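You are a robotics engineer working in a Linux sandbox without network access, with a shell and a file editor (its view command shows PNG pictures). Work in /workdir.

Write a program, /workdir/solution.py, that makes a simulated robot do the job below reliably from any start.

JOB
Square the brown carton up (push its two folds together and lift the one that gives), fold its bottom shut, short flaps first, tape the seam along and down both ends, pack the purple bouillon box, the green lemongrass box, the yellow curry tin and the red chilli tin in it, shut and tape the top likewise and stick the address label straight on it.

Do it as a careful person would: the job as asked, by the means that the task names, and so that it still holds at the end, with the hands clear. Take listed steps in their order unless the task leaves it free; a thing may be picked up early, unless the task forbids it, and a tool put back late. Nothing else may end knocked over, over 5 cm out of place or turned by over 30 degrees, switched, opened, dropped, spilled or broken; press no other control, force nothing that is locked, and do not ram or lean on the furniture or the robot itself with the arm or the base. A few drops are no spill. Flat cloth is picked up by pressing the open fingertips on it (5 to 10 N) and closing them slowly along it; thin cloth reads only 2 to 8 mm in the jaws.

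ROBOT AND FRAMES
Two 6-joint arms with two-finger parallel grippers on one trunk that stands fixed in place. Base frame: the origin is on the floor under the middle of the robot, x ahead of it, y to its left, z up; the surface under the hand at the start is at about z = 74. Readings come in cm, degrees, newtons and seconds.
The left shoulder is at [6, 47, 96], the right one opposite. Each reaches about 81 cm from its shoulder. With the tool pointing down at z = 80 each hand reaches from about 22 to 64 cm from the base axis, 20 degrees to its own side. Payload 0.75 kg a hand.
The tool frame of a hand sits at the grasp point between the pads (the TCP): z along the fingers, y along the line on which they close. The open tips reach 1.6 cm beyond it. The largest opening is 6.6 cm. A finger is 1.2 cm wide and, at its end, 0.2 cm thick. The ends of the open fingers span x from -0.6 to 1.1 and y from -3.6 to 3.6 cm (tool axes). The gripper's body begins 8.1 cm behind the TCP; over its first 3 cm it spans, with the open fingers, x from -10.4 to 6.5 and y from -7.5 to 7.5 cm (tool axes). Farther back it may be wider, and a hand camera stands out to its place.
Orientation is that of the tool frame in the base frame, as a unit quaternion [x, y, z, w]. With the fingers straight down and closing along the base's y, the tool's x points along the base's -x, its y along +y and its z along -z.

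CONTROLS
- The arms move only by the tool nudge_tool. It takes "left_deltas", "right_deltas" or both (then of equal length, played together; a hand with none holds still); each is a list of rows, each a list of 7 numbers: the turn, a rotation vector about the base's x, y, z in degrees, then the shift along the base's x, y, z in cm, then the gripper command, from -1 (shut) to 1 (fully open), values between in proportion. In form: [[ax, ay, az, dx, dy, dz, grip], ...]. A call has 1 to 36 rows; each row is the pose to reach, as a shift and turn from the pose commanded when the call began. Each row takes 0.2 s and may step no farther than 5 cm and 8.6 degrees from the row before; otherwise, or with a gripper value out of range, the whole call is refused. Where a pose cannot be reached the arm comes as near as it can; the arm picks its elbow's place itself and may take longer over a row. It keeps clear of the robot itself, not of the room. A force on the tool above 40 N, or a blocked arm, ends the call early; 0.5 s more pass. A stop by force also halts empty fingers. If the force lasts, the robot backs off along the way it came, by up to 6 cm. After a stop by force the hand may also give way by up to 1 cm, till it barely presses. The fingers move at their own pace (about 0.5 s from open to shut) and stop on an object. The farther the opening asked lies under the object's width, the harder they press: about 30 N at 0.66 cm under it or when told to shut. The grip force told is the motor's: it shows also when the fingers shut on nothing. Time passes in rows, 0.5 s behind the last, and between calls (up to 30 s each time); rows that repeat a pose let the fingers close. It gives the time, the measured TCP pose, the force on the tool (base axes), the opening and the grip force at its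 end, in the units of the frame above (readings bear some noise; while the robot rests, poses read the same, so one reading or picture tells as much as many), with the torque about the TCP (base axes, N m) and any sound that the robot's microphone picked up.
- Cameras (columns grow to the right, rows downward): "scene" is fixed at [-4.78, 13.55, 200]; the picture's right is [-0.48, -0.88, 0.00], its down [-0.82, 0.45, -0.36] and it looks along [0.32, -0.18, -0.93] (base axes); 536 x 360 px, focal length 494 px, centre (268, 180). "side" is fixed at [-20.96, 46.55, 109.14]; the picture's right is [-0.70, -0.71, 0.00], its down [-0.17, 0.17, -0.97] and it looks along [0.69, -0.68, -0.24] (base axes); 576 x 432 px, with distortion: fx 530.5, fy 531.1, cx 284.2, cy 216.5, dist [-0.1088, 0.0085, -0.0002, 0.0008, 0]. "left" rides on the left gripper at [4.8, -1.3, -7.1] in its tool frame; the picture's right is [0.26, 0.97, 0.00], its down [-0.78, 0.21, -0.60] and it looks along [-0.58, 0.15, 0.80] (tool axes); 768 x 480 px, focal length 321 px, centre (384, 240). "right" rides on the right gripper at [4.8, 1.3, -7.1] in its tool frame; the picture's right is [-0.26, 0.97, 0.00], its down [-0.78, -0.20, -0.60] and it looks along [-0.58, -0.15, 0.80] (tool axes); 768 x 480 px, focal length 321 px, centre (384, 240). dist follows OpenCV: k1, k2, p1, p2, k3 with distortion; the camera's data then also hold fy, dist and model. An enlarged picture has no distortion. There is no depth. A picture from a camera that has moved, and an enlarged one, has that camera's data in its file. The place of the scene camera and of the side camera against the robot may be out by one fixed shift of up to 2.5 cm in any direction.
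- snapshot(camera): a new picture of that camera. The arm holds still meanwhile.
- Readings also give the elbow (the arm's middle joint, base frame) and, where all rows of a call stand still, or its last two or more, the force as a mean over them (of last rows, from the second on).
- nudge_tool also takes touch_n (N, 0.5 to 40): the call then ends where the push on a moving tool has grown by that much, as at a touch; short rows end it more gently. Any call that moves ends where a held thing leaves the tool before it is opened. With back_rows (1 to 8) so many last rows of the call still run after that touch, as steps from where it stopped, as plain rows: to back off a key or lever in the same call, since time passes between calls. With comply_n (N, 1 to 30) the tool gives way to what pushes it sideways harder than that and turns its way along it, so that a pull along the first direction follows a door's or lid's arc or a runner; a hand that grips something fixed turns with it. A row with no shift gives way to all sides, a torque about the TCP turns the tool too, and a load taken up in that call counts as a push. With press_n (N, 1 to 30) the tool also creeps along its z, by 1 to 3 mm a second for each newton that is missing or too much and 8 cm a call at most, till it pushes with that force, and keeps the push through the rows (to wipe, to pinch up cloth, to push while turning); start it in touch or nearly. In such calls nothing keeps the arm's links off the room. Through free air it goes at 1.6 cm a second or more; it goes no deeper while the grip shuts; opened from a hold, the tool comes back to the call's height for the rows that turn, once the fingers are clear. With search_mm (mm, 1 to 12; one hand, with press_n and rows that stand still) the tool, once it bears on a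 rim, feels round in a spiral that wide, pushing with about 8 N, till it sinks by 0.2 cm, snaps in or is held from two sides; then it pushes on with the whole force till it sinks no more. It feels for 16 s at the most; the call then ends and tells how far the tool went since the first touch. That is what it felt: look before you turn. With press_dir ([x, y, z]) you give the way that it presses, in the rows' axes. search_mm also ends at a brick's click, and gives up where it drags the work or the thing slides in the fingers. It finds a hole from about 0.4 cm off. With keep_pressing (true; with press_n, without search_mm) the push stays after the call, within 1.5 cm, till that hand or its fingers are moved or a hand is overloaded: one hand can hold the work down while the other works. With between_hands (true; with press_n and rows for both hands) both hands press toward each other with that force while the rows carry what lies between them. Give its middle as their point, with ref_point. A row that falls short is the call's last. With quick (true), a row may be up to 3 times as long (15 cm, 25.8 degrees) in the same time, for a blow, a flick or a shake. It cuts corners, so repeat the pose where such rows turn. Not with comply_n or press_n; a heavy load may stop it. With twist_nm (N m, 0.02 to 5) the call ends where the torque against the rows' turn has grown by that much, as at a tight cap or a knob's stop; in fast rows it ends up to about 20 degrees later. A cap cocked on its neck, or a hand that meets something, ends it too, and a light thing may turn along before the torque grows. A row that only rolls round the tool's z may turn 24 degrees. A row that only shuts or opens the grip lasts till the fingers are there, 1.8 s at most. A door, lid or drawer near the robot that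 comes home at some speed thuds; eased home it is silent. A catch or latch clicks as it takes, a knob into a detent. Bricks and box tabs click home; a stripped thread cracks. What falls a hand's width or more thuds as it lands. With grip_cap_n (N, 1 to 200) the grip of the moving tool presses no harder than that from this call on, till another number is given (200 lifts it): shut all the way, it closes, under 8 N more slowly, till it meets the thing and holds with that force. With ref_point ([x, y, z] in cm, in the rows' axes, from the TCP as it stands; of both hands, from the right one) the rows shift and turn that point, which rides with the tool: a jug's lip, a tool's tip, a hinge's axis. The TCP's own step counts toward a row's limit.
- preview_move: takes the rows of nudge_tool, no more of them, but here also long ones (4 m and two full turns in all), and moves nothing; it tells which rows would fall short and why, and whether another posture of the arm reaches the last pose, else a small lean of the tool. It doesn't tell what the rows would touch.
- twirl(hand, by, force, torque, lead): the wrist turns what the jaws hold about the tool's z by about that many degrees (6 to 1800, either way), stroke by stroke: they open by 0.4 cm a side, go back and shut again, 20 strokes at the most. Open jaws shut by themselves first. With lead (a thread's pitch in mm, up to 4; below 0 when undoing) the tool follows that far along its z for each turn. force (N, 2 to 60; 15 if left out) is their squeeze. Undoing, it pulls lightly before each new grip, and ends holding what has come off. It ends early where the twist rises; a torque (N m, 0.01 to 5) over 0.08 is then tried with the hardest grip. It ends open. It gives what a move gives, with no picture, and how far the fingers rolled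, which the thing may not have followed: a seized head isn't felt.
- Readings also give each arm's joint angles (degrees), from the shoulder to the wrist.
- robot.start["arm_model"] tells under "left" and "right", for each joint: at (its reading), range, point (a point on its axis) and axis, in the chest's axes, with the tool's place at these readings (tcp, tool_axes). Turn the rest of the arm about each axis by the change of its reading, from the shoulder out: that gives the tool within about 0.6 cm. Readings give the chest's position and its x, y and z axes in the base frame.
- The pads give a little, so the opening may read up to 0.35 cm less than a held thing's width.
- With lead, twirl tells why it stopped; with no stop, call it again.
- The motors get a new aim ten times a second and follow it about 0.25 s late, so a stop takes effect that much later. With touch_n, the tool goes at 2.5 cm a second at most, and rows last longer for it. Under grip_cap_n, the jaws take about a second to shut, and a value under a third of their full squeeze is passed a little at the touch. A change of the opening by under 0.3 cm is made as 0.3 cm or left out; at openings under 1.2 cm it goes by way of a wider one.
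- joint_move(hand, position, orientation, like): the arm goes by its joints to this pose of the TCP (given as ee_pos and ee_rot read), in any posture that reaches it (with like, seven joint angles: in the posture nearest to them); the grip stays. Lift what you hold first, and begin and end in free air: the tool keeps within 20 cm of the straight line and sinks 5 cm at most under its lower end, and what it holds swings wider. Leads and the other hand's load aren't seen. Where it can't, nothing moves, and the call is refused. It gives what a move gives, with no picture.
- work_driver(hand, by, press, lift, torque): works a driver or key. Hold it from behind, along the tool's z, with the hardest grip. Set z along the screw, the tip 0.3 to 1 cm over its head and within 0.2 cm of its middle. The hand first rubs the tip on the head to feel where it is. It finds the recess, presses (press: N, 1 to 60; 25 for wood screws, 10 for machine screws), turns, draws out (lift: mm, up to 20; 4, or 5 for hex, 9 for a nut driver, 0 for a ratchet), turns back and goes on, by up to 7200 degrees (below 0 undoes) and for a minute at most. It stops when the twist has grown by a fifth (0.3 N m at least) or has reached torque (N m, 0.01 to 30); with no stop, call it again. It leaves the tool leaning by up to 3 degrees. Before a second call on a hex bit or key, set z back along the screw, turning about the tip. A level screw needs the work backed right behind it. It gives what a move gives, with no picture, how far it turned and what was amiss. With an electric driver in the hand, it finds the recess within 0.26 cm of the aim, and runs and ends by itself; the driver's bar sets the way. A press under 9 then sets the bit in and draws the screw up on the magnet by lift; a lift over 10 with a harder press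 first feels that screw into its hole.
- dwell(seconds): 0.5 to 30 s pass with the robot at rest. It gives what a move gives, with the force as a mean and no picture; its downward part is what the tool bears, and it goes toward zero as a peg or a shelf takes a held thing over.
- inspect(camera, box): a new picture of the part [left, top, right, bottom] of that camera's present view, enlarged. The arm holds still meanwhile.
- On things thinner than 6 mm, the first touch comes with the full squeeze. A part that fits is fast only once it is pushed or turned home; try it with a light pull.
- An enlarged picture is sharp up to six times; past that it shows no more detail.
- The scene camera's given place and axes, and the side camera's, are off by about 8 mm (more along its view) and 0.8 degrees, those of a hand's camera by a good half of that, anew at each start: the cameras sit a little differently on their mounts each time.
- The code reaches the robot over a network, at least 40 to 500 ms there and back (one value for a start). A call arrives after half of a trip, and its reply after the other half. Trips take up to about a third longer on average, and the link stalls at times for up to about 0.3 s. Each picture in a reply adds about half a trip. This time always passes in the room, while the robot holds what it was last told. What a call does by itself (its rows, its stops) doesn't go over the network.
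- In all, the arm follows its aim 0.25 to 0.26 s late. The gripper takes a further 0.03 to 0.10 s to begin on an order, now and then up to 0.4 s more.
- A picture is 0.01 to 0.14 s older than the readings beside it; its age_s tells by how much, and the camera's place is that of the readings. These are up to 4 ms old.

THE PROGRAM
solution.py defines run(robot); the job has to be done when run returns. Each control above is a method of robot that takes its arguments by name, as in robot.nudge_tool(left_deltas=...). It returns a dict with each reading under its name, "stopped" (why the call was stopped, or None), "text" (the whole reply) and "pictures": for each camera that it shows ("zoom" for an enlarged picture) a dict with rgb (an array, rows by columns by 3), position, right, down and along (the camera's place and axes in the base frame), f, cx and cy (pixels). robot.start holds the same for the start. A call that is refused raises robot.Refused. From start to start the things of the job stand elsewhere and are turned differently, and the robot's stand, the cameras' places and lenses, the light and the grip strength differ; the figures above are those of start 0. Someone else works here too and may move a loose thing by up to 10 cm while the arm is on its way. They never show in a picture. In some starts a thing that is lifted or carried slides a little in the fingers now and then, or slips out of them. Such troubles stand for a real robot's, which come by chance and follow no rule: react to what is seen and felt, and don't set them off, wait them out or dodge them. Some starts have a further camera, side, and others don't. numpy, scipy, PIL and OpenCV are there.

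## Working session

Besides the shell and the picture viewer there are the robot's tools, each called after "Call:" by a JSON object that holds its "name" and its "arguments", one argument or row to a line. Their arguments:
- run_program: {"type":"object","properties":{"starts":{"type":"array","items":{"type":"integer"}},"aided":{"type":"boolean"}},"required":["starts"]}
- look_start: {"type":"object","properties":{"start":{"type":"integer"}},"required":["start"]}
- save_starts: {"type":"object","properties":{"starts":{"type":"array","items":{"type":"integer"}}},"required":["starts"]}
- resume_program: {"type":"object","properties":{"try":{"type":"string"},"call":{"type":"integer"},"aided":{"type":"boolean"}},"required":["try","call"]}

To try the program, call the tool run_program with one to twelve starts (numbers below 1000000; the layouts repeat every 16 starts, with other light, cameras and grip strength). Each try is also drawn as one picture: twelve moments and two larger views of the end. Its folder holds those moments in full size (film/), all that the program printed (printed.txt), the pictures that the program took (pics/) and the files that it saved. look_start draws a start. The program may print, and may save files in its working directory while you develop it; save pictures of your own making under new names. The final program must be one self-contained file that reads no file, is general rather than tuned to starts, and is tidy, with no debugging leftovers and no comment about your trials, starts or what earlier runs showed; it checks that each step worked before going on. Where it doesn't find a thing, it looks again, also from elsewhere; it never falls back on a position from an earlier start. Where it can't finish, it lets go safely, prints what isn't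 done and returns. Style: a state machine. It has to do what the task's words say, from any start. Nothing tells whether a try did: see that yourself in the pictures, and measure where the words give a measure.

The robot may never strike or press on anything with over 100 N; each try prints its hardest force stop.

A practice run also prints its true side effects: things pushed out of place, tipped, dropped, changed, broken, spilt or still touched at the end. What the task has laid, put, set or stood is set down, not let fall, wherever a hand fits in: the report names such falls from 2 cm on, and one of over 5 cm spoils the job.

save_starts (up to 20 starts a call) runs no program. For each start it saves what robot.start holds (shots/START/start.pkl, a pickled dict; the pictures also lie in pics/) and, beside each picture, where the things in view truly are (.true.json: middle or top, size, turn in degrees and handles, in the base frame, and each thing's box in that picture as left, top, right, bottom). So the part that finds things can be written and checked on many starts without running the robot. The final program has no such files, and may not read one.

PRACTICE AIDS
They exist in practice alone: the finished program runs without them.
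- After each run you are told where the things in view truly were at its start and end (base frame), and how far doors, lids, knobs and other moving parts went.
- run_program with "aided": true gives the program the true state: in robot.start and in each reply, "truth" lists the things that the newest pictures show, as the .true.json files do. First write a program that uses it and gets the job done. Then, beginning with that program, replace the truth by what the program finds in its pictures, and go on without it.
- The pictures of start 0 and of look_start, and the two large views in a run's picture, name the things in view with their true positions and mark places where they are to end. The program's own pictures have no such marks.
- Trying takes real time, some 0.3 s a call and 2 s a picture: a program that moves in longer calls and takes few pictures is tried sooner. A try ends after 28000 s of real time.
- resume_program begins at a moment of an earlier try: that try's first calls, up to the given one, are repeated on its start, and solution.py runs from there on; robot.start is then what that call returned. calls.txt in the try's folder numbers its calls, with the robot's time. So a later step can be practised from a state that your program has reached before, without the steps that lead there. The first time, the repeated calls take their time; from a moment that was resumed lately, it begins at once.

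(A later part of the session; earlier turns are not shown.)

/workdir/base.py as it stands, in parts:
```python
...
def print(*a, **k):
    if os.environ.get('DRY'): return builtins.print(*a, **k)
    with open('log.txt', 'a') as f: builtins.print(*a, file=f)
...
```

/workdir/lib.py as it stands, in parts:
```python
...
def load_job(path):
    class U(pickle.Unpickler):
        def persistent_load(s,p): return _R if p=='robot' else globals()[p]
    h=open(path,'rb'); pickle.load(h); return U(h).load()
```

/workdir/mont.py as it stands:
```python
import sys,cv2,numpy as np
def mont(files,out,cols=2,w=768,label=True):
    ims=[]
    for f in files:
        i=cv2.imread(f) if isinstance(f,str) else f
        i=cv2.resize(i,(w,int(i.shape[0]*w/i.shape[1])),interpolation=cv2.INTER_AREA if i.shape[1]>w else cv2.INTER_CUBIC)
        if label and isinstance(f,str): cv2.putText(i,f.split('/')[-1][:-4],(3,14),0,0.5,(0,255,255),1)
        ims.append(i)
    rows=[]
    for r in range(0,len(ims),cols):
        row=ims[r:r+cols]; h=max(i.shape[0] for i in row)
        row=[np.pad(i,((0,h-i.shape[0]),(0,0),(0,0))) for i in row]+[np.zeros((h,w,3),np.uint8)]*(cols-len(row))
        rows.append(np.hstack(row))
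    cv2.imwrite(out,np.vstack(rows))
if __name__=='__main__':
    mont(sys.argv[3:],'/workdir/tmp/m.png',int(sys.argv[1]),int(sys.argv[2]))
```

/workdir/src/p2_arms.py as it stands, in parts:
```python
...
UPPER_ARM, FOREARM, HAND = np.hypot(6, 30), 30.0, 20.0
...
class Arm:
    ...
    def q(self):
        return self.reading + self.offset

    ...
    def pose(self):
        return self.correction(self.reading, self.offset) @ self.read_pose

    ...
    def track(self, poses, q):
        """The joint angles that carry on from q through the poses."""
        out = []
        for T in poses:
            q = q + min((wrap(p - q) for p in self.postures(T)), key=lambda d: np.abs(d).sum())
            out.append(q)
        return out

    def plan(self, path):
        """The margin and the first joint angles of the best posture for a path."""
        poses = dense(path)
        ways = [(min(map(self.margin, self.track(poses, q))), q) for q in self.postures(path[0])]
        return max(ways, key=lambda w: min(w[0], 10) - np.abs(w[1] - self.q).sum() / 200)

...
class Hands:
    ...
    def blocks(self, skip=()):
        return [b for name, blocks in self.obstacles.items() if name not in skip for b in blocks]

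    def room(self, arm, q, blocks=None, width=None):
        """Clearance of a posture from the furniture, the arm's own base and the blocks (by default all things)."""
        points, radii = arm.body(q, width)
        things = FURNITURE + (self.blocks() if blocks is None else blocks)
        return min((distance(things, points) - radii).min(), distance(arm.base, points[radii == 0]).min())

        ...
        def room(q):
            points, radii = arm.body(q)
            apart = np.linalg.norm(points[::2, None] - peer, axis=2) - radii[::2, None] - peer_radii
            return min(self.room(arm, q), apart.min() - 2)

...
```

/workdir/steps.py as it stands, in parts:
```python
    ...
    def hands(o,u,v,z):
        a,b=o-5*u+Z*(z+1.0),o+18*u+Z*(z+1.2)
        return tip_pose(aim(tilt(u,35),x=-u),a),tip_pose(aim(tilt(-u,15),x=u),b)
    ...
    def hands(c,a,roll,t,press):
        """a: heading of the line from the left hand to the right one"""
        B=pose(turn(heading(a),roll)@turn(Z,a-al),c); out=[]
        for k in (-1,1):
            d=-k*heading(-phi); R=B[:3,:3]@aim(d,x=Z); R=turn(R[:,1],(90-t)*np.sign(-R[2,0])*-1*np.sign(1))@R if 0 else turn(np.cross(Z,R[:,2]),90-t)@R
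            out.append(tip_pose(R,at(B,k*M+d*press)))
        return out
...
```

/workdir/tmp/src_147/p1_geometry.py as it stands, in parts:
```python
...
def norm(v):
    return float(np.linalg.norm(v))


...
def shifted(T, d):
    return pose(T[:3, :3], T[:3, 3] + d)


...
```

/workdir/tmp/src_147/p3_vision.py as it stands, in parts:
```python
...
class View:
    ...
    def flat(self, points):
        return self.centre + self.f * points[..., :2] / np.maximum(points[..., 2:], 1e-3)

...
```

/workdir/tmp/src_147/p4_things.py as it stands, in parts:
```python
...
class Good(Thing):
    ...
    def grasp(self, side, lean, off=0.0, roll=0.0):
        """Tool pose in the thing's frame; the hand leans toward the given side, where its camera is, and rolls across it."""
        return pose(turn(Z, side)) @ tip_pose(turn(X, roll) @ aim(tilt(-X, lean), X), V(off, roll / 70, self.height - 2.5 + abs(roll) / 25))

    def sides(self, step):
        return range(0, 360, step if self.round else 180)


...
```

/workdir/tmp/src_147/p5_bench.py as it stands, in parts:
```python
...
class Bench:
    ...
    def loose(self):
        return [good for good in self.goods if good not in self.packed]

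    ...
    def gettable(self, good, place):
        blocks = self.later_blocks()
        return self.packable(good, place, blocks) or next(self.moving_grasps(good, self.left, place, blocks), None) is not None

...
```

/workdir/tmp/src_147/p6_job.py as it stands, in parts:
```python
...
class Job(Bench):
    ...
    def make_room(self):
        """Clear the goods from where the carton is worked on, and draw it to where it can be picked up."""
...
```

```bash
cd /workdir && cat src/p5_bench.py
```

```text
# ----------------------------------------------------------------- the bench

class Bench:
    """What is known of the table: finds the things and moves the goods about."""

    def __init__(self, robot):
        self.hands = Hands(robot)
        self.eyes = Eyes(self.hands)
        self.left, self.right = self.hands.arms
        self.goods, self.flat, self.gun, self.label = new_things()
        self.packed, self.failed, self.doubted, self.box = [], [], [], None
        self.edge, self.border, self.work = None, None, None
        self.put_back, self.leeway = None, 0.35

    @property
    def loose(self):
        return [good for good in self.goods if good not in self.packed]

    def note(self, thing):
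        self.hands.obstacles[thing.name] = thing.blocks()

    def park(self, *arms):
        for arm in arms:
            if np.abs(arm.reading - PARKED).max() > 5:
                arm.travel(PARKED + arm.offset)

    def peek(self, arm, target, sides):
        """A hand camera's picture of a point, from one of the offsets in sides."""
        poses = [arm.look_pose(target + side, target, heading(a) + Z / 5) for side in sides for a in range(0, 360, 30)]
        poses = [T for T in poses if self.hands.allows(arm, [T], room=3)]
        if not poses:
            raise Trouble('no place to look from')
        arm.goto([arm.choose(poses, lambda T: [T])])
        return self.eyes.hand(arm)

    def views(self, region, arms):
        """Pictures of a region: from the scene camera, again with the free arms out of its way, then from their cameras."""
        yield self.eyes.scene()
        self.park(*arms)
        yield self.eyes.scene()
        x0, x1, y0, y1 = region
        for y in np.interp((0.5, 0.2, 0.8), (0, 1), (y0, y1)):
            target = V((x0 + x1) / 2, y, TABLE)
            arm = min(arms, key=lambda arm: norm(arm.shoulder - target))
            yield self.peek(arm, target, [unit((arm.shoulder - target) * (1, 1, 0)) * d + Z * 38 for d in (10, 18, 26)])
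            self.park(arm)

    def confirm(self, thing, view, place):
        """Measure a thing that a picture suggests at a place."""
        if place is None:
            return False
        close = view if view.arm else self.eyes.scene(at(thing.posed(place), thing.solids))
        if thing.fit([close], place, 1.0):
            self.note(thing)
            return True
        return False

    def locate(self, things, arms):
        missing = list(things)
        for view in self.views(np.array([t.region for t in things]).mean(0), arms):
            missing = [t for t in missing if not self.confirm(t, view, t.seek(view))]
            if not missing:
                return
        raise Trouble('did not find the ' + ' and the '.join(t.name for t in missing))

    def sight(self, thing, arm):
        """A last look with the hand that is about to take a thing. A box that was shifted along its length still matches
        at its sides, so more of its rim must be found; less will do where a thing was doubted and then found again."""
        doubts = sum(norm(spot - thing.place[:2]) < 1 for spot in self.doubted)
        more = 0.13 * ((thing in self.goods and not thing.round) - min(doubts, 2))
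        views, how = [self.eyes.hand(arm)], (thing.place, 0.6, 10, more)
        if not (thing.fit(views, *how) or thing.fit(views + [self.eyes.scene(thing.points)], *how)):
            self.doubted.append(thing.place[:2])
            raise Trouble(f'the {thing.name} is not where it was')
        self.note(thing)

    def see_box(self, *arms, needed=True):
        """Fit the carton to the scene camera's picture and to those of the given hands; gives the pictures."""
        views = [self.eyes.scene(self.box.points)] + [self.eyes.hand(arm) for arm in arms]
        found = self.box.fit(views, 0.68 if needed else 0.58)
        if needed and not (found or self.box.fit([self.eyes.scene()] + views, 0.52, wide=True)):
            raise Trouble('the carton does not look as it should')
        self.note(self.box)
        return views

    # Moving the goods

    def grasps(self, good, arm, place, kinds, blocks=None):
        """The grasps (tool poses in the thing's frame) by which an arm can take a good at a place, but none that has failed twice."""
        for kind in kinds:
            for side in good.sides(20):
                K = good.grasp(side, *kind)
                T = on_table(*place) @ K
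                if sum(a is arm and (gap(T, F) < (1.5, 30)).all() for a, F in self.failed) < 2 and self.can_hold(good, arm, T, blocks):
                    yield K

    def can_hold(self, good, arm, T, blocks=None):
        return self.hands.allows(arm, [shifted(T, Z * 6), T], blocks or self.hands.blocks([good.name]), good.width + 1.7, self.leeway)

    def packing_grasps(self, good, place, blocks=None):
        return self.grasps(good, self.right, place, [(30, 0), (18, 0)] if good.round else [(8, 0.7), (0, 2), (14, 0)], blocks)

    def moving_grasps(self, good, arm, place, blocks=None):
        kinds = [(15, 0), (30, 0), (-15, 0), (-28, 0)] if good.round else [(0, 0), (15, 0), (0, 2), (28, 1), (-15, 0), (0, 0, 14), (0, 0, -14)]
        return self.grasps(good, arm, place, kinds, blocks)

    def packable(self, good, place, blocks=None):
        return next(self.packing_grasps(good, place, blocks), None) is not None

    def later_blocks(self):
        """What will stand on the table, apart from the goods, while the carton is packed."""
        box = self.box
        if not (box and box.upright):
            box = Box(self.work + Y, 90, True)
            box.flaps[[FRONT, BACK]] = -28
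        return box.blocks() + self.gun.blocks() + self.label.blocks()

    def gettable(self, good, place):
        blocks = self.later_blocks()
        return self.packable(good, place, blocks) or next(self.moving_grasps(good, self.left, place, blocks), None) is not None

    def free_places(self, good, keep_clear):
        """Places on the table with room for a good, the nearest first."""
        blocks, places = self.hands.blocks([good.name]), []
        for x in np.arange(self.edge + 2.5, 60, 1.5):
            for y in np.arange(-30, 22, 1.5):
                for yaw in [0] if good.round else range(0, 180, 15):
                    hull = at(on_table(x, y, yaw), good.hull[good.hull[:, 2] == 0] + Z)
                    if hull[:, 0].min() > self.edge - 0.5 and hull[:, 0].max() < 62 and hull[:, 1].max() < self.border:
                        room = min(distance(blocks, hull).min(), distance(keep_clear, hull).min() + 1.2)
                        if room > 1.5:
                            places.append((norm(good.place[:2] - (x, y)) - 2.5 * min(room, 4), x, y, yaw))
        return [V(*place[1:]) for place in sorted(places)]

    def plan_move(self, good, keep_clear, suits):
        """Arm, grasp and goal for moving a good to a place that suits, or None."""
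        grasps = [(arm, K) for arm in self.hands.arms for K in self.moving_grasps(good, arm, good.place)]
        places = self.free_places(good, keep_clear) if grasps else []
        for spare, place in [(spare, place) for spare in (0.7, 0.2) for place in places]:
            if all(suits(place + spare * d) for d in (Y, X, -Y, -X, 0)):
                for arm, K in grasps:
                    for yaw in sorted(good.sides(40), key=lambda yaw: abs(wrap(place[2] + yaw - good.place[2]))):
                        if self.can_hold(good, arm, on_table(*place + (0, 0, yaw)) @ K):
                            return arm, K, place + (0, 0, yaw)
        return None

    def take(self, good, arm, K):
        other = self.left if arm is self.right else self.right
        self.park(other)
        arm.grip(min(OPEN, good.width + 1.7), hold=0)
        arm.goto([shifted(good.pose @ K, Z * 6), good.pose @ K])
        arm.move(shifted(good.pose @ K, Z * 4.5))
        self.sight(good, arm)
        T = good.pose @ K
        arm.move(shifted(T, Z * 4))
        arm.settle(shifted(T, Z * 4))
        self.failed.append((arm, T))
        for z in (1.3, 0):
            lag = arm.lag[2]
            arm.shift(Z * (T[2, 3] + z - arm.pose[2, 3]), cm=1.0, loaded=True)
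            if arm.lag[2] < min(lag, 0) - 0.75 and arm.pose[2, 3] - T[2, 3] > 1:
                raise Trouble(f'the hand has met something over the {good.name}')
        arm.grip(0, hold=3, grip_cap_n=22 if good.round else 12)
        if abs(arm.width - good.width) > 0.8:
            raise Trouble(f'missed the {good.name}')
        self.failed.clear()
        K = inv(good.pose) @ arm.pose
        arm.held, origin = at(inv(K), good.hull), good.place
        self.put_back = lambda: self.set_down(good, arm, K, origin)
        del self.hands.obstacles[good.name]
        arm.shift(Z * 6, cm=2, carrying=True)

    def check_grip(self, good, arm):
        if abs(arm.width - good.width) > 0.8:
            self.put_back = None
            raise Trouble(f'lost the {good.name}')

    def release(self, good, arm):
        self.put_back, arm.held = None, np.zeros((0, 3))
        arm.grip(min(OPEN, good.width + 0.8), grip_cap_n=200)

    def set_down(self, good, arm, K, place):
        self.check_grip(good, arm)
        T = on_table(*place) @ K
        arm.goto([shifted(T, Z * 6), T])
        self.check_grip(good, arm)
        arm.move([shifted(T, Z * 1.5), shifted(T, Z * 0.7), T], cm=1.5, loaded=True, carrying=True)
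        self.release(good, arm)
        good.place = place
        self.note(good)
        arm.shift(Z * 7, loaded=True)

    def move_good(self, good, arm, K, place):
        self.take(good, arm, K)
        self.set_down(good, arm, K, place)
        self.park(arm)

    def move_aside(self, good, keep_clear):
        """Take a good out of the way, to a place from which it can be packed later."""
        later = self.later_blocks() + self.hands.blocks([good.name, 'carton'])
        plan = good is self.loose[0] and self.plan_move(good, keep_clear, lambda place: self.packable(good, place, later))
        plan = plan or self.plan_move(good, keep_clear, lambda place: self.gettable(good, place))
        if plan:
            self.move_good(good, *plan)
        return bool(plan)

    def bring_in_reach(self, good):
        """Move a good to where the right hand can take it, or else one that blocks this: aside, or first into that hand's reach.
        Failing that, slide the carton away from it."""
        keep_clear = self.box.blocks()
        hand_over = lambda good: self.plan_move(good, keep_clear, lambda place: self.packable(good, place))
        for blockers in (group for n in range(4) for group in combinations(self.loose[1:], n)):
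            for other in blockers:
                del self.hands.obstacles[other.name]
            plan = hand_over(good)
            for other in blockers:
                self.note(other)
            if not plan:
                continue
            if not blockers:
                return self.move_good(good, *plan)
            wanted = [block(on_table(*place), (-7.5, 7.5), (-6, 6), (0, 5)) for place in (plan[2], good.place)]
            if any(self.move_aside(other, keep_clear + wanted) for other in blockers):
                return None
            for other in blockers:
                plan = not self.packable(other, other.place) and hand_over(other)
                if plan:
                    return self.move_good(other, *plan)
        goal = self.box_place_away_from(good)
        if norm(goal[:2] - self.box.state[:2]) > 2.5:
            return self.slide_box(goal)
        self.no_plan(f'no way to get at the {good.name}')

    def box_place_away_from(self, good):
        others, now = self.hands.blocks(['carton']), self.box.state[:3]
        foot = lambda place: at(on_table(*place), grid((-11.5, 11.5), (-8, 8), (1, 1), (9, 7, 1)))
        way = lambda place: np.vstack([foot(now + (place - now) * t) for t in (0.5, 1)])
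        places = [self.work + (x, y, a) for x in range(-4, 7, 2) for y in range(-10, 1, 2) for a in (-20, -10, 0, 10)]
        free = [place for place in places if foot(place)[:, 0].min() > self.edge - 1 and distance(others, way(place)).min() > 1]
        return max([now] + free, key=lambda place: min(distance(good.blocks(), foot(place)).min(), 10) - norm(place - now) / 20)

    def no_plan(self, why):
        """Give up for now; the next attempt makes do with less room round the hand."""
        self.leeway = max(0.0, self.leeway - 0.2)
        raise Trouble(why)
```

```bash
cd /workdir && ls runs/147_start156/f3[0-4]* && python3 mont.py 3 560 runs/147_start156/f300_trouble_scene.jpg runs/147_start156/f302_trouble_right.jpg runs/147_start156/f310_072_0.jpg runs/147_start156/f311_073_0.jpg runs/147_start156/f316_076_0.jpg runs/147_start156/f344_trouble_scene.jpg
```

```text
runs/147_start156/f300_trouble_scene.jpg
runs/147_start156/f301_trouble_left.jpg
runs/147_start156/f302_trouble_right.jpg
runs/147_start156/f310_072_0.jpg
runs/147_start156/f311_073_0.jpg
runs/147_start156/f313_074_0.jpg
runs/147_start156/f314_075_0.jpg
runs/147_start156/f316_076_0.jpg
runs/147_start156/f316_077_0.jpg
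runs/147_start156/f322_078_0.jpg
runs/147_start156/f322_079_0.jpg
runs/147_start156/f324_080_0.jpg
runs/147_start156/f330_081_0.jpg
runs/147_start156/f330_081_1.jpg
runs/147_start156/f332_082_0.jpg
runs/147_start156/f334_083_0.jpg
runs/147_start156/f342_084_0.jpg
runs/147_start156/f344_trouble_scene.jpg
runs/147_start156/f345_trouble_left.jpg
runs/147_start156/f346_trouble_right.jpg
```

View /workdir/tmp/m.png

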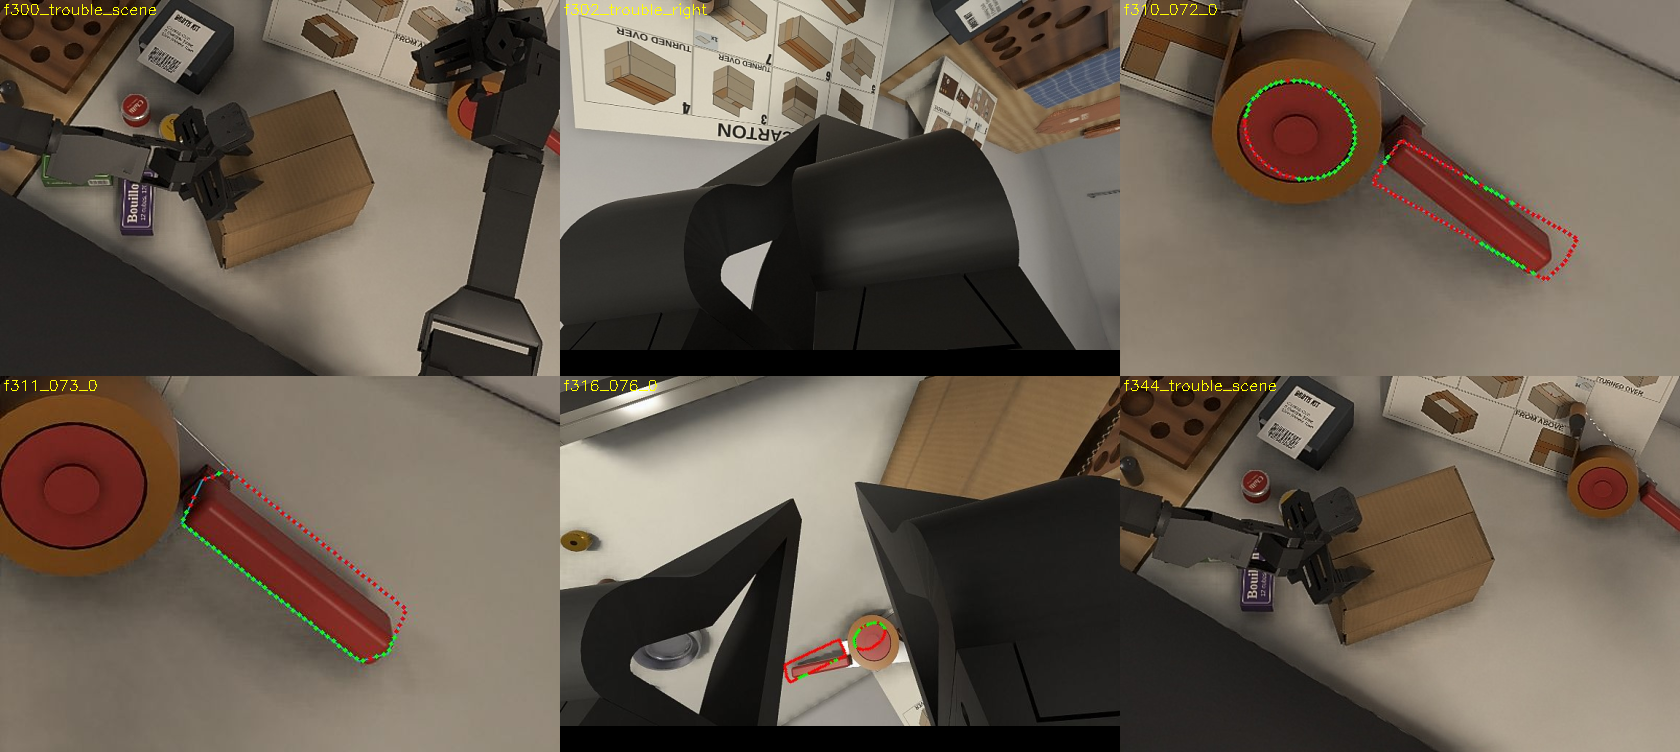

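```bash
cd /workdir && cat src/p4_things.py | sed -n 1,175p
```

```text
# -------------------------------------------------------------------- things

BOARD, FLAP = 0.35, 7.55
FRONT, RIGHT, BACK, LEFT = range(4)
HALVES = 11, 7.5, 11, 7.5
CUBE = grid((0, 1), (0, 1), (0, 1))
ROLLER, HANDLE = V(14.15, -5.05, 0), V(-4.8, -1.8, 0)
GUN_LEVEL = 2.9


def carton_solids(square, upper, lower):
    """Walls and flaps in the front wall's frame: x along it, y from the upper flaps to the lower ones, z inward.
    square is the angle between the walls; a flap's angle is 0 when open and 90 when shut."""
    across, corner, out = V(cosd(square), 0, sind(square)), V(-11, 0, BOARD / 2), []
    for k, (d, length) in enumerate(((X, 22), (across, 15), (-X, 22), (-across, 15))):
        outward, half = V(d[2], 0, -d[0]), (5.1, 4.72)[k % 2]
        out.append(corner - Y * half + CUBE @ np.array([d * length, Y * 2 * half, outward * BOARD]))
        for end, a in ((-Y, upper[k]), (Y, lower[k])):
            along, face = end * cosd(a) - outward * sind(a), outward * cosd(a) + end * sind(a)
            hinge = corner + end * half + (outward - face) * BOARD / 2 + d * BOARD
            out.append(hinge + CUBE @ np.array([d * (length - 2 * BOARD), along * FLAP, face * BOARD]))
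        corner = corner + d * length
    return np.array(out)


def alike(*solids):
    """The solids with equally many corners."""
    return np.array([np.resize(S, (max(map(len, solids)), 3)) for S in solids])


FLAT_CARTON = carton_solids(2, [0] * 4, [0] * 4) + Z * BOARD / 2
GUN_RED = alike(drum(3.7, 0.9, 3.7, (2.4, 2.6)), grid((-15.3, -2.4), (-2.85, -0.75), (-1.5, 1.5)))
RED_BESIDE_PLATE = GUN_RED.clip([[(-99, 2.2, -9)], [(-99, -9, -9)]], [[(99, 9, 9)], [(-3.8, 9, 9)]]) * (1, 1, -1)
GUN_TAPE = alike(drum(3.7, 0.9, 5.42, (-2.4, 2.4)), drum(*ROLLER[:2], 1.25, (-2.4, 2.4)))


class Thing:
    """Something rigid that lies on the table. place is its x, y and yaw, once it has been seen.
    extents are the blocks that it takes up; region and yaws tell where it is sought; least is the share of its rim that must show."""

    def __init__(self, name, colour, solids, extents, region, yaws, around=None, least=0.55):
        self.name, self.colour, self.solids, self.extents, self.least = name, colour, solids, extents, least
        self.region, self.yaws, self.around = region, yaws, around
        self.place, self.level, self.share = None, 0.0, 0.0

    def posed(self, place):
        return shifted(on_table(*place), Z * self.level)

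    @property
    def pose(self):
        return self.posed(self.place)

    @property
    def points(self):
        return at(self.pose, self.solids).reshape(-1, 3)

    def blocks(self, place=None):
        return [block(self.posed(self.place if place is None else place), *extent) for extent in self.extents]

    def fit(self, views, place, spread=0.8, reach=12, more=0.0):
        """Refine a place; tells whether the thing is there, with that much more of its rim than the least."""
        spread = spread, spread, 5 * spread if len(self.yaws) > 1 else 1e-3
        fit = Fit(views, self.colour, lambda x: at(self.posed(x), self.solids), place, spread, reach)
        found = fit.share > self.least + more and fit.count > 14 and np.trace(fit.cov[:2, :2]) < 0.06
        if found:
            self.place, self.share = fit.x, fit.share
        return found

    def match(self, view, region=None):
        """The best contrast in a picture, and its x, y and yaw."""
        top = TABLE + self.level + self.solids[0][:, 2].max() - 0.3
        return search(view, self.colour, self.solids, top, region or self.region, self.yaws, self.around)

    def seek(self, view, region=None):
        """The likeliest place in a picture, or None."""
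        score, *place = self.match(view, region)
        return V(*place) if score > 0.3 else None


class Gun(Thing):
    """The tape gun at rest. roll is its turn about its handle: 0 with its hub up, as it is picked up for use,
    180 with its plate up, and -90 when it stands on the tape and the end of the handle."""

    def __init__(self, roll, region, yaws):
        red, least, rise, level = {0: (GUN_RED, 0.55, 0, GUN_LEVEL), 180: (RED_BESIDE_PLATE, 0.4, 0, GUN_LEVEL),
                                   -90: (GUN_RED[1:], 0.57, 21.5, 4.9)}[roll]
        self.roll, self.standing, self.rest = roll, rise > 0, pose(turn(Y, -rise) @ turn(X, roll), Z * level)
        extents = ((-15.4, -2), (-3, -0.6), (-1.7, 1.7)), ((-1.8, 9.2), (-4.6, 6.4), (-3, 3.1), 5.5), ((-3, 15.4), (-6.3, -1), (-3, 2.6))
        super().__init__('tape gun', 'red', at(self.rest, red), extents, region, yaws, least=least)

    def blocks(self):
        return [block(self.pose @ self.rest, *extent) for extent in self.extents]

    def seek(self, view):
        """Of a standing gun only the sloping handle is sure to show red; the roll of tape tells which way round it is."""
        place = super().seek(view)
        if place is None or not self.standing:
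            return place
        middle = pose(p=self.solids[0].mean(0) * (1, 1, 0))
        about = lambda x, y, yaw: place_of(on_table(*place) @ middle @ pose(turn(Z, yaw), (x, y, 0)) @ inv(middle))
        near = lambda yaw: [about(*d) for d in product(range(-3, 4), range(-3, 4), range(yaw - 40, yaw + 41, 5))]
        ways = [likeliest([view], 'red', lambda x: at(self.posed(x), self.solids), near(yaw)) for yaw in (0, 180)]
        return likeliest([view], 'tape', lambda x: at(self.posed(x) @ self.rest, GUN_TAPE), ways)


class Good(Thing):
    """One of the things to pack; row is its side of the carton."""

    def __init__(self, name, colour, size, row):
        length, self.width, self.height = size
        self.row, self.round, r = row, length == self.width, self.width / 2
        extent = (-length / 2, length / 2), (-r, r), (0, self.height)
        if self.round:
            solids = alike(drum(0, 0, r - 0.3, (self.height - 0.05, self.height)), drum(0, 0, r - 0.12, (0, self.height - 0.9)))
            self.hull = drum(0, 0, r, extent[2])
        else:
            solids, self.hull = alike(grid(*extent)), grid(*extent, 4)
        super().__init__(name, colour, solids, [extent + (r * self.round,)], (18, 68, -34, 36), [0] if self.round else range(0, 180, 6))

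    def grasp(self, side, lean, off=0.0, roll=0.0):
        """Tool pose in the thing's frame; the hand leans toward the given side, where its camera is, and rolls across it."""
        return pose(turn(Z, side)) @ tip_pose(turn(X, roll) @ aim(tilt(-X, lean), X), V(off, roll / 70, self.height - 2.5 + abs(roll) / 25))

    def sides(self, step):
        return range(0, 360, step if self.round else 180)


def new_things():
    """The goods in the order of packing, the flat carton, the tape gun and the label on its feeder."""
    goods = [Good('purple bouillon box', 'purple', (9.8, 5.0, 3.2), 1), Good('green lemongrass box', 'green', (11.0, 4.4, 3.4), -1),
             Good('yellow curry tin', 'yellow', (5.2, 5.2, 3.8), 1), Good('red chilli tin', 'red', (4.6, 4.6, 3.6), -1)]
    flat = Thing('carton', 'card', FLAT_CARTON, [((-11.4, 26.4), (-12.7, 12.7), (0, 1.4))], (22, 62, -36, 10), range(-150, -28, 4))
    gun = Gun(0, (26, 72, -68, -20), range(-80, 81, 4))
    paper, feeder = ((-5.7, 5.7), (-3.8, 3.8), (7.48, 7.52)), ((-3.4, 8.5), (-6, 6), (0, 7.5))
    overhang = (-6, 0), (-4.1, 4.1), (5.4, 7.8)
    label = Thing('address label', 'paper', alike(grid(*paper)), [overhang, feeder], (42, 70, -4, 32), range(-50, 51, 4), [grid(*feeder)])
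    return goods, flat, gun, label


class Box:
    """The erected carton, which stands on its open flaps or, once upright, on its taped bottom.
    state holds its x, y and yaw, the angle between its walls and the angles of its upper and lower flaps.
    known names the upper flaps whose angle is certain: the short ones while untouched, and all once they are shut.
    Its frame lies on the table under its middle, with x along the seam to the right and y to the back."""

    def __init__(self, place, square, upright):
        self.name, self.upright, self.level = 'carton', upright, 5.25 if upright else 12.6
        self.state = np.r_[place, square, [0] * 4, [90 * upright] * 4].astype(float)
        self.top, self.known = self.level + 5.1 + BOARD, {LEFT, RIGHT}

    @property
    def pose(self):
        return on_table(*self.state[:3])

    @property
    def flaps(self):
        return self.state[4:8]

    def solids(self, state):
        T = on_table(*state[:3]) @ pose(np.column_stack([X, -Z, Y]), Z * self.level - 7.5 * heading(state[3]) - Y * BOARD / 2)
        return at(T, carton_solids(state[3], state[4:8], state[8:]))

    @property
    def points(self):
        return self.solids(self.state).reshape(-1, 3)

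    def blocks(self):
        """The space within the walls, up to the highest flap, and the upper flaps."""
        x = 11 + BOARD + 7.5 * abs(cosd(self.state[3]))
        return [block(self.pose, (-x, x), (-7.5 - BOARD, 7.5 + BOARD), (0, self.points[:, 2].max() - TABLE))] + [
            block(self.hinge(k) @ pose(turn(X, -self.flaps[k])), (-half, half), (-BOARD, 3 * (self.flaps[k] < 10)), (0, FLAP))
            for k, half in enumerate(HALVES)]
```

```bash
cd /workdir && sed -n 101,208p src/p6_job.py; ls runs/147_start150/job_*; cat > tmp/g150.py <<'EOF'
from lib import *
job=load_job(sorted(glob.glob('runs/147_start150/job_118*make_room.pkl'))[0]); self=job
for g in job.loose: print(g.name,g.place.round(1), job.gettable(g,g.place))
good=job.loose[3]
print(good.place,job.leeway,job.label.place,job.border,job.edge, job.flat.place, job.work)
for arm in job.hands.arms:
  for kind in [(15, 0), (30, 0), (42,0),(52,0), (-15, 0), (-28, 0),(-42,0)]:
    for side in good.sides(20):
      T=good.pose@good.grasp(side,*kind); path=[shifted(T,Z*6),T]
      reach=max(norm(T[:3, 3] - HAND * T[:3, 2] - arm.shoulder) for T in path); m,q=arm.plan(path)
      if reach<59.6 and m>4: print(arm.side,kind,side,round(reach),round(m),[round(job.hands.room(arm,x,job.hands.blocks([good.name]),good.width+1.7),1) for x in arm.track(path,q)])
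EOF
PYTHONPATH=.:$PYTHONPATH python3 tmp/g150.py; python3 mont.py 2 760 runs/147_start150/f1[01]*_trouble_scene.jpg
```

```text
    def take_stock(self):
        for things in ([self.flat], self.goods + [self.label], [self.gun]):
            self.locate(things, self.hands.arms)
        del self.hands.obstacles['unseen']
        self.edge = min(thing.points[:, 0].min() for thing in self.goods + [self.flat])
        self.border = min(22, max(good.points[:, 1].max() for good in self.goods) + 2.5)
        self.work = V(np.clip(self.edge + 11.5, 40, 41), -14.5, -46)
        return 'make_room'

    # Squaring the carton

    @staticmethod
    def scoop_pose(T, v, z):
        return T @ tip_pose(aim(tilt(Y, SCOOP_TILT), X), V(PINCH_U, v, z), 3.5)

    @staticmethod
    def raising(T, table, *stages):
        """Tool poses under the carton's near edge, by its angle, by how far its far edge has slid on and by the opening."""
        return [T @ pose(aim(tilt(Y, min(SCOOP_TILT, 92 - BENT - a)), X), V(PINCH_U, 12.7 + slid, table + 0.5) - TUBE * V(0, cosd(a), -sind(a)))
                @ pose(p=(0, -width / 2, SCOOP_DEPTH - TIP)) for a, slid, width in stages]

    def scoop_path(self, T):
        return [self.scoop_pose(T, -13.8, z) for z in (8, 0)] + self.raising(T, 0, (5, 0, OPEN), (45, 1, 0), (90, -13, 0))

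    def holding_down(self, T, blocks):
        """The left hand's way down onto the flat carton, as near to the right hand as it reaches, or None."""
        for x, y in ((3, -2), (1, -3), (-1, -4), (-3, -4)):
            p = at(T, (x, y, 1.2))
            for lean in (25, 35, 44):
                path = [tip_pose(aim(tilt((p - self.left.shoulder) * (1, 1, 0), lean), -Z), p + Z * z) for z in (7, 0)]
                if self.hands.allows(self.left, path, blocks, OPEN):
                    return path
        return None

    def sweep(self, place):
        """Places that the flat carton passes on its way to a new one. It turns with the hand only while it slides,
        so a turn on the spot goes by a detour toward the robot."""
        start, end = (T @ pose(p=7.5 * X) for T in (self.flat.pose, on_table(*place)))
        cm, degrees = gap(start, end)
        detour = -4 * X * (cm < 4 and degrees > 2)
        return [place_of(shifted(blend(start, end, t), detour * (1 - abs(2 * t - 1))) @ pose(p=-7.5 * X)) for t in np.linspace(0, 1, 5)]

    def in_the_way(self, blocks):
        return [good for good in self.goods if distance(blocks, at(good.pose, good.hull)).min() < 0.4]

    def scoop_place(self):
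        """The nearest place of the flat carton at which the right hand has room to scoop it up."""
        rim = grid(*self.flat.extents[0][:2], (1, 1), 9)[::9]
        fixed, now = self.gun.blocks() + self.label.blocks(), at(self.flat.pose, rim)
        low, high = np.minimum(now.min(0), (0, -49, 0)), np.maximum(now.max(0), (63, 20, 99))
        room = min(0.8, distance(fixed, now).min() - 0.05)
        moves = [(np.hypot(x, y) + 0.3 * abs(a), x, y, a) for x in np.arange(-9, 18, 1.5) for y in np.arange(-12, 13, 1.5) for a in range(-24, 41, 4)]
        best = None
        for cost, x, y, a in sorted(moves):
            if best and cost > best[0]:
                break
            middle = at(self.flat.pose, 7.5 * X) + (x, y, 0)
            place = place_of(pose(turn(Z, self.flat.place[2] + a), middle) @ pose(p=-7.5 * X))
            T, spare = on_table(*place), 0.9 * (cost > 0)
            start = self.scoop_pose(T, -13.8, 0)
            hand = at(start, self.right.shapes[-1])
            if min(start[0, 3] - self.edge + 1.5, distance(FURNITURE[1:], hand).min() + 0.3, distance(fixed, hand).min() - 0.5) < spare:
                continue
            hold = self.right.plan(self.scoop_path(T))[0] > 5 + spare * 3 and self.holding_down(shifted(T, V(1, -1, 0) * (0.4 + 0.6 * spare)), fixed)
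            if not hold:
                continue
            way = self.sweep(place)
            swept = np.vstack([at(on_table(*p), rim) for p in way])
            if distance(fixed, swept).min() > room and (swept >= low - 0.1).all() and (swept <= high + 0.1).all():
                blocks = [b for p in way[1:] if cost > 0 for b in self.flat.blocks(p)]
                blocks += [block(T, (2, 22), (-28, -12), (0, 5)), block(hold[1], (-3, 8), (-4, 4), (-12, -6))]
                cost += 7 * len(self.in_the_way(blocks))
                if not best or cost < best[0]:
                    best = cost, place, blocks
        if not best:
            raise Trouble('no room to pick the carton up')
        return best[1:]

    def make_room(self):
        """Clear the goods from where the carton is worked on, and draw it to where it can be picked up."""
        self.park(self.left, self.right)
        self.locate([self.flat] + self.goods, self.hands.arms)
        place, needed = self.scoop_place()
        needed += [block(on_table(*self.work), (-15, 15), (-15, 15), (0, 18), 15)]
        blocking = self.in_the_way(needed) or [good for good in self.goods if not self.gettable(good, good.place)]
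        if blocking:
            if not any(self.move_aside(good, needed) for good in blocking):
                self.no_plan('no free place for the goods')
            return 'make_room'
        if norm(place - self.flat.place) < 0.1:
            return 'stand_up'
        arm, old = self.right, self.flat.place
        away = bearing(at(self.flat.pose, 7.5 * X) - arm.shoulder) - old[2]
        K = tip_pose(aim(tilt(heading(away), 15), -heading(away)), V(7.5, 0, 1.0))
        arm.grip(OPEN, hold=0)
        arm.goto([shifted(self.flat.pose @ K, Z * 6), on_table(*place) @ K])
        self.sight(self.flat, arm)
        arm.move(shifted(self.flat.pose @ K, Z * 1.0))
        arm.feel(-Z, 3)
        sink = arm.goal[2, 3] - (self.flat.pose @ K)[2, 3] - 0.3
        arm.move([shifted(on_table(*p) @ K, Z * sink) for p in self.sweep(place)], cm=1, deg=3, loaded=True)
        arm.shift(Z * 7, loaded=True)
        self.park(arm)
        self.locate([self.flat], self.hands.arms)
        if norm(self.flat.place - place) > 0.7 * norm(old - place) + 0.7:
            raise Trouble('the carton did not follow the hand')
        return 'make_room'

runs/147_start150/job_130.3_make_room.pkl
runs/147_start150/job_139.0_make_room.pkl
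runs/147_start150/job_147.9_make_room.pkl
runs/147_start150/job_156.7_make_room.pkl
runs/147_start150/job_165.2_make_room.pkl
runs/147_start150/job_5.4_calibrate.pkl
runs/147_start150/job_98.0_make_room.pkl
runs/147_start150/job_98.0_take_stock.pklTraceback (most recent call last):
  File "/workdir/tmp/g150.py", line 2, in <module>
    job=load_job(sorted(glob.glob('runs/147_start150/job_118*make_room.pkl'))[0]); self=job
                 ~~~~~~~~~~~~~~~~~~~~~~~~~~~~~~~~~~~~~~~~~~~~~~~~~~~~~~~~~~~~^^^
IndexError: list index out of range
```

View /workdir/tmp/m.png

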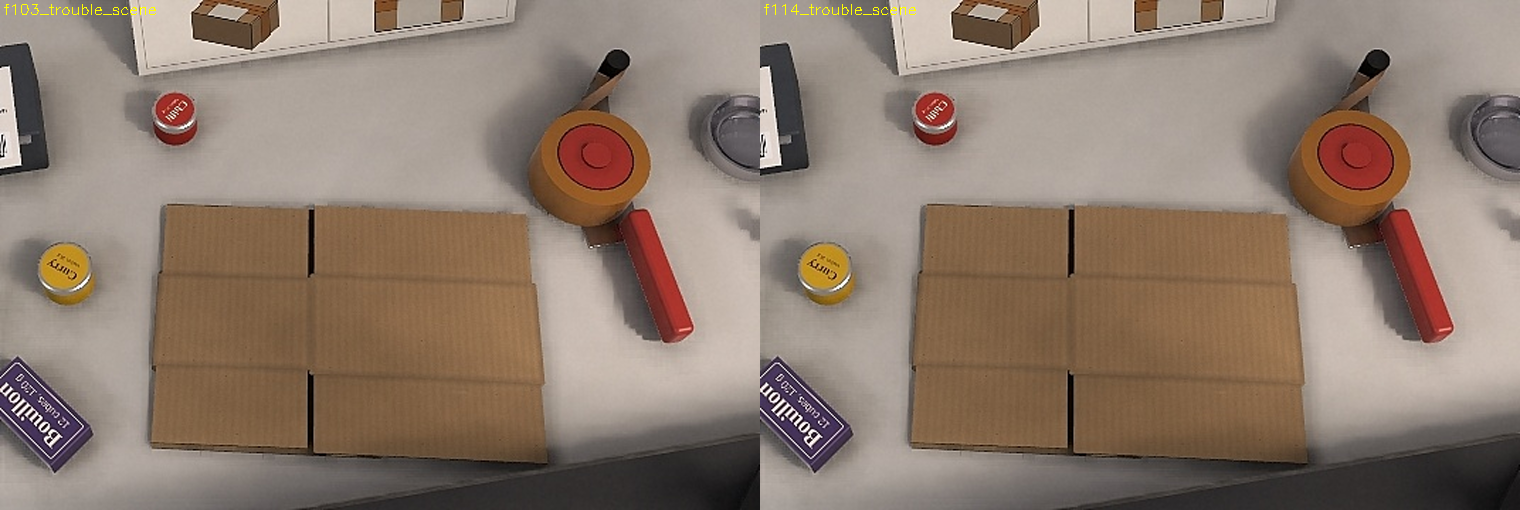

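```bash
cd /workdir && sed -i 's/job_118\*/job_139*/' tmp/g150.py && PYTHONPATH=.:$PYTHONPATH python3 tmp/g150.py; sed -n 1,30p src/p2_arms.py; grep -n "def allows" -A22 src/p2_arms.py; grep -n "def room" -A14 src/p2_arms.py; grep -n "def plan" -A16 src/p2_arms.py
```

```text
purple bouillon box [32.  18.1 36.7] True
green lemongrass box [45.  26.2 27.9] True
yellow curry tin [45.4 13.8 -0. ] True
red chilli tin [61.2  0.6 -0. ] False
[61.19  0.61 -0.  ] 0.14999999999999997 [60.71 20.26  0.6 ] 22 19.907565964485393 [  37.64   -4.89 -102.08] [ 40.  -14.5 -46. ]
left (42, 0) 140 58 4 [np.float64(5.6), np.float64(0.7)]


# ---------------------------------------------------------------------- arms

LIMITS = np.array([[-175, 175], [-104, 70], [24, 178], [-175, 175], [-105, 126], [-175, 175]], float)
UPPER_ARM, FOREARM, HAND = np.hypot(6, 30), 30.0, 20.0
ELBOW_KINK = np.degrees(np.arctan2(6, 30))
TOOL_AXES = np.column_stack([-Z, Y, X])
PARKED, SIDE, FAR = V(-40, -25, 120, 0, 50, 0), 56, 58
FURNITURE = [block(np.eye(4), (-50, 150), (-150, 150), (0, TABLE)),
             block(np.eye(4), (-30, 19), (-150, 150), (0, 85)),
             block(np.eye(4), (19, 150), (-150, -SIDE), (0, 83)),
             block(np.eye(4), (19, 48), (36, 150), (0, 83)),
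             block(np.eye(4), (48, 150), (40, 150), (0, 83))]


def hand_points(sign, width):
    """Points on the fingers, their rail, the wrist, the camera and its counterpart (tool frame)."""
    fingers = [(sx * (0.55 + 0.33 * d if d < 7 else 2.0), sy * (width / 2 + y), TIP - d)
               for d in (0, 1.5, 3, 4.5, 6.4, 8.5) for sx in (1, -1) for sy in (1, -1)
               for y in (0.07 * max(0, d - 1.5), min(2.6, 0.2 + 0.37 * d))]
    return np.vstack([fingers, grid((-3, 2.7), (-7.5, 7.5), (-11, -8.1), (3, 8, 2)), grid((-3.5, 2), (-2.5, 2.5), (-22, -11), (2, 2, 5)),
                      grid((4.3, 6.5), (-1.3 * sign - 1.2, -1.3 * sign + 1.2), (-9.5, -7)),
                      grid((-11.5, -5), (-2.3, 2.3), (-14, -9), (4, 3, 2))])


class Arm:
    """One arm. All of its poses and joint angles are true ones: the readings plus the calibrated offsets."""

    def __init__(self, hands, side):
292:    def allows(self, arm, path, blocks=None, width=None, room=0.35):
293-        """Whether an arm can follow a path and has room at its waypoints."""
294-        if max(norm(T[:3, 3] - HAND * T[:3, 2] - arm.shoulder) for T in path) > UPPER_ARM + FOREARM - 1:
295-            return False
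296-        margin, q = arm.plan(path)
297-        return margin > 4 and all(self.room(arm, x, blocks, width) > room for x in arm.track(path, q))
298-
299-    def route(self, arm, b, detour, want=3.0):
300-        """Joint waypoints to the posture b that keep clear of everything, the other arm and the back of the table included."""
301-        other = self.left if arm is self.right else self.right
302-        peer, peer_radii = (x[::2] for x in other.body(other.q))
303-        a, rng = arm.q, self.rng
304-
305-        def room(q):
306-            points, radii = arm.body(q)
307-            apart = np.linalg.norm(points[::2, None] - peer, axis=2) - radii[::2, None] - peer_radii
308-            return min(self.room(arm, q), apart.min() - 2)
309-
310-        def clear(p, q, room_p, room_q, want=want):
311-            A, B = arm.forward(p)[:3, 3], arm.forward(q)[:3, 3]
312-            n = int(np.abs((q - p) * (1, 1, 1, 0.4, 0.5, 0.3)).max() / 3) + 2
313-            for t in sorted(np.arange(1, n) / n, key=lambda t: abs(t - 0.5)):
314-                x = p + (q - p) * t
286:    def room(self, arm, q, blocks=None, width=None):
287-        """Clearance of a posture from the furniture, the arm's own base and the blocks (by default all things)."""
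288-        points, radii = arm.body(q, width)
289-        things = FURNITURE + (self.blocks() if blocks is None else blocks)
290-        return min((distance(things, points) - radii).min(), distance(arm.base, points[radii == 0]).min())
291-
292-    def allows(self, arm, path, blocks=None, width=None, room=0.35):
293-        """Whether an arm can follow a path and has room at its waypoints."""
294-        if max(norm(T[:3, 3] - HAND * T[:3, 2] - arm.shoulder) for T in path) > UPPER_ARM + FOREARM - 1:
295-            return False
296-        margin, q = arm.plan(path)
297-        return margin > 4 and all(self.room(arm, x, blocks, width) > room for x in arm.track(path, q))
298-
299-    def route(self, arm, b, detour, want=3.0):
300-        """Joint waypoints to the posture b that keep clear of everything, the other arm and the back of the table included."""
--
305:        def room(q):
306-            points, radii = arm.body(q)
307-            apart = np.linalg.norm(points[::2, None] - peer, axis=2) - radii[::2, None] - peer_radii
308-            return min(self.room(arm, q), apart.min() - 2)
309-
310-        def clear(p, q, room_p, room_q, want=want):
311-            A, B = arm.forward(p)[:3, 3], arm.forward(q)[:3, 3]
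312-            n = int(np.abs((q - p) * (1, 1, 1, 0.4, 0.5, 0.3)).max() / 3) + 2
313-            for t in sorted(np.arange(1, n) / n, key=lambda t: abs(t - 0.5)):
314-                x = p + (q - p) * t
315-                P = arm.forward(x)[:3, 3]
316-                if P[2] < min(A[2], B[2]) - 4 or norm(P - A - (B - A) * t) > 16:
317-                    return False
318-                if room(x) < min(want, room_p - 0.3 + 8 * t, room_q - 0.3 + 8 * (1 - t)):
319-                    return False
110:    def plan(self, path):
111-        """The margin and the first joint angles of the best posture for a path."""
112-        poses = dense(path)
113-        ways = [(min(map(self.margin, self.track(poses, q))), q) for q in self.postures(path[0])]
114-        return max(ways, key=lambda w: min(w[0], 10) - np.abs(w[1] - self.q).sum() / 200)
115-
116-    def choose(self, options, path_of):
117-        """Of several options the one whose path is followed best."""
118-        def worth(option):
119-            path = path_of(option)
120-            margin, q = self.plan(path)
121-            room = distance(FURNITURE[1:], np.vstack([at(T, self.shapes[-1]) for T in path])).min()
122-            return min(margin, 12) + 4 * min(room - 1, 0) - np.abs(q - self.q).sum() / 100
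123-        return max(options, key=worth)
124-
125-    def look_pose(self, eye, target, up):
126-        """The tool pose that sets the camera at eye, looking at target."""
```

```bash
cd /workdir && grep -n "def margin" -A6 src/p2_arms.py; cat > tmp/g150b.py <<'EOF'
from lib import *
job=load_job(sorted(glob.glob('runs/147_start150/job_139*make_room.pkl'))[0]); self=job
good=job.loose[3]
for arm in job.hands.arms:
  print(arm.shoulder)
  for kind in [(30, 0), (42,0),(52,0),(60,0), (-42,0),(-52,0)]:
    for side in good.sides(20):
      T=good.pose@good.grasp(side,*kind); path=[shifted(T,Z*6),T]
      reach=max(norm(T[:3, 3] - HAND * T[:3, 2] - arm.shoulder) for T in path); m,q=arm.plan(path)
      if reach<60.6: print(arm.side,kind,side,round(reach,1),round(m),q.round(),[round(float(job.hands.room(arm,x,job.hands.blocks([good.name]),good.width+1.7)),1) for x in arm.track(path,q)])
EOF
PYTHONPATH=.:$PYTHONPATH python3 tmp/g150b.py
```

```text
97:    def margin(self, q):
98-        """Degrees to the nearest joint limit or to the straight wrist."""
99-        q = q - self.offset
100-        return min((q - LIMITS[:, 0]).min(), (LIMITS[:, 1] - q).min(), abs(q[4]) - 6)
101-
102-    def track(self, poses, q):
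103-        """The joint angles that carry on from q through the poses."""
[ 6. 47. 96.]
left (42, 0) 120 58.9 0 [ 35.  63.  40.  26.  40. -39.] [5.0, 0.7]
left (42, 0) 140 57.8 4 [40. 60. 47. -0. 31.  0.] [5.6, 0.7]
left (42, 0) 160 58.9 0 [ 45.  63.  40. -26.  40.  39.] [6.4, 0.7]
left (52, 0) 100 60.5 -13 [ 30.  73.  26.  49.  54. -71.] [1.7, 0.1]
left (52, 0) 120 56.9 4 [ 34.  59.  54.  50.  27. -64.] [3.9, -0.1]
left (52, 0) 140 55.6 1 [40. 56. 61. -0. 11.  0.] [3.9, 0.5]
left (52, 0) 160 56.9 4 [ 46.  59.  54. -50.  27.  64.] [5.4, -0.1]
left (52, 0) 180 60.6 -13 [ 51.  73.  26. -49.  54.  71.] [5.9, -0.1]
left (60, 0) 100 59.8 -9 [ 28.  70.  37.  64.  49. -86.] [1.0, -2.0]
left (60, 0) 120 55.8 4 [ 33.  58.  61.  82.  23. -95.] [2.6, -0.7]
left (60, 0) 140 54.3 -4 [40. 55. 67.  1. -3. -1.] [2.7, -0.2]
left (60, 0) 160 55.8 4 [ 47.  59.  61. -81.  23.  95.] [4.4, -0.4]
left (60, 0) 180 59.9 -9 [ 52.  70.  36. -64.  49.  86.] [4.4, -0.4]
left (-42, 0) 300 58.9 0 [ 35.  63.  40.  26.  40. 141.] [0.8, 0.3]
left (-42, 0) 320 57.8 -4 [  40.   60.   47.   -0.   31. -180.] [4.2, 0.7]
left (-42, 0) 340 58.9 0 [  45.   63.   40.  -26.   40. -141.] [4.8, -0.1]
left (-52, 0) 0 60.6 -13 [  51.   73.   26.  -49.   54. -109.] [3.2, -1.4]
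left (-52, 0) 280 60.5 -13 [ 30.  73.  26.  49.  54. 109.] [-1.9, -3.0]
left (-52, 0) 300 56.9 4 [ 34.  59.  54.  50.  27. 116.] [1.2, -1.4]
left (-52, 0) 320 55.6 -4 [  40.   56.   61.   -0.   11. -180.] [2.6, -1.4]
left (-52, 0) 340 56.9 4 [  46.   59.   54.  -50.   27. -116.] [3.2, -1.4]
[  6. -47.  96.]
right (42, 0) 200 59.8 -4 [ 46.  67.  32. -25.  44.  38.] [6.7, 0.7]
right (42, 0) 220 58.6 1 [41. 62. 42. -1. 34.  2.] [6.7, 0.7]
right (42, 0) 240 59.6 -3 [ 36.  66.  34.  23.  43. -36.] [6.7, 0.7]
right (52, 0) 200 57.8 1 [ 47.  62.  49. -47.  29.  61.] [5.9, -0.1]
right (52, 0) 220 56.4 4 [41. 58. 57. -3. 13.  4.] [5.9, 0.6]
right (52, 0) 240 57.6 2 [ 35.  61.  50.  47.  27. -59.] [6.7, 0.7]
right (60, 0) 200 56.7 2 [ 48.  61.  56. -76.  24.  90.] [4.4, -0.4]
right (60, 0) 220 55.1 -4 [  41.   57.   64. -133.    1.  134.] [4.4, -0.4]
right (60, 0) 240 56.5 2 [ 34.  60.  58.  78.  22. -90.] [5.6, -0.2]
right (60, 0) 260 60.4 -14 [ 29.  73.  31.  62.  49. -82.] [5.8, -0.2]
right (-42, 0) 20 59.8 -4 [  46.   67.   32.  -25.   44. -142.] [5.9, -0.1]
right (-42, 0) 40 58.6 -2 [  41.   62.   42.   -1.   34. -178.] [5.9, -0.1]
right (-42, 0) 60 59.6 -3 [ 36.  66.  34.  23.  43. 144.] [6.3, 0.7]
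right (-52, 0) 20 57.8 1 [  47.   62.   49.  -47.   29. -119.] [3.2, -1.4]
right (-52, 0) 40 56.4 0 [  41.   58.   57.   -3.   13. -176.] [3.2, -1.4]
right (-52, 0) 60 57.6 2 [ 35.  61.  50.  47.  27. 121.] [3.9, -1.4]
```

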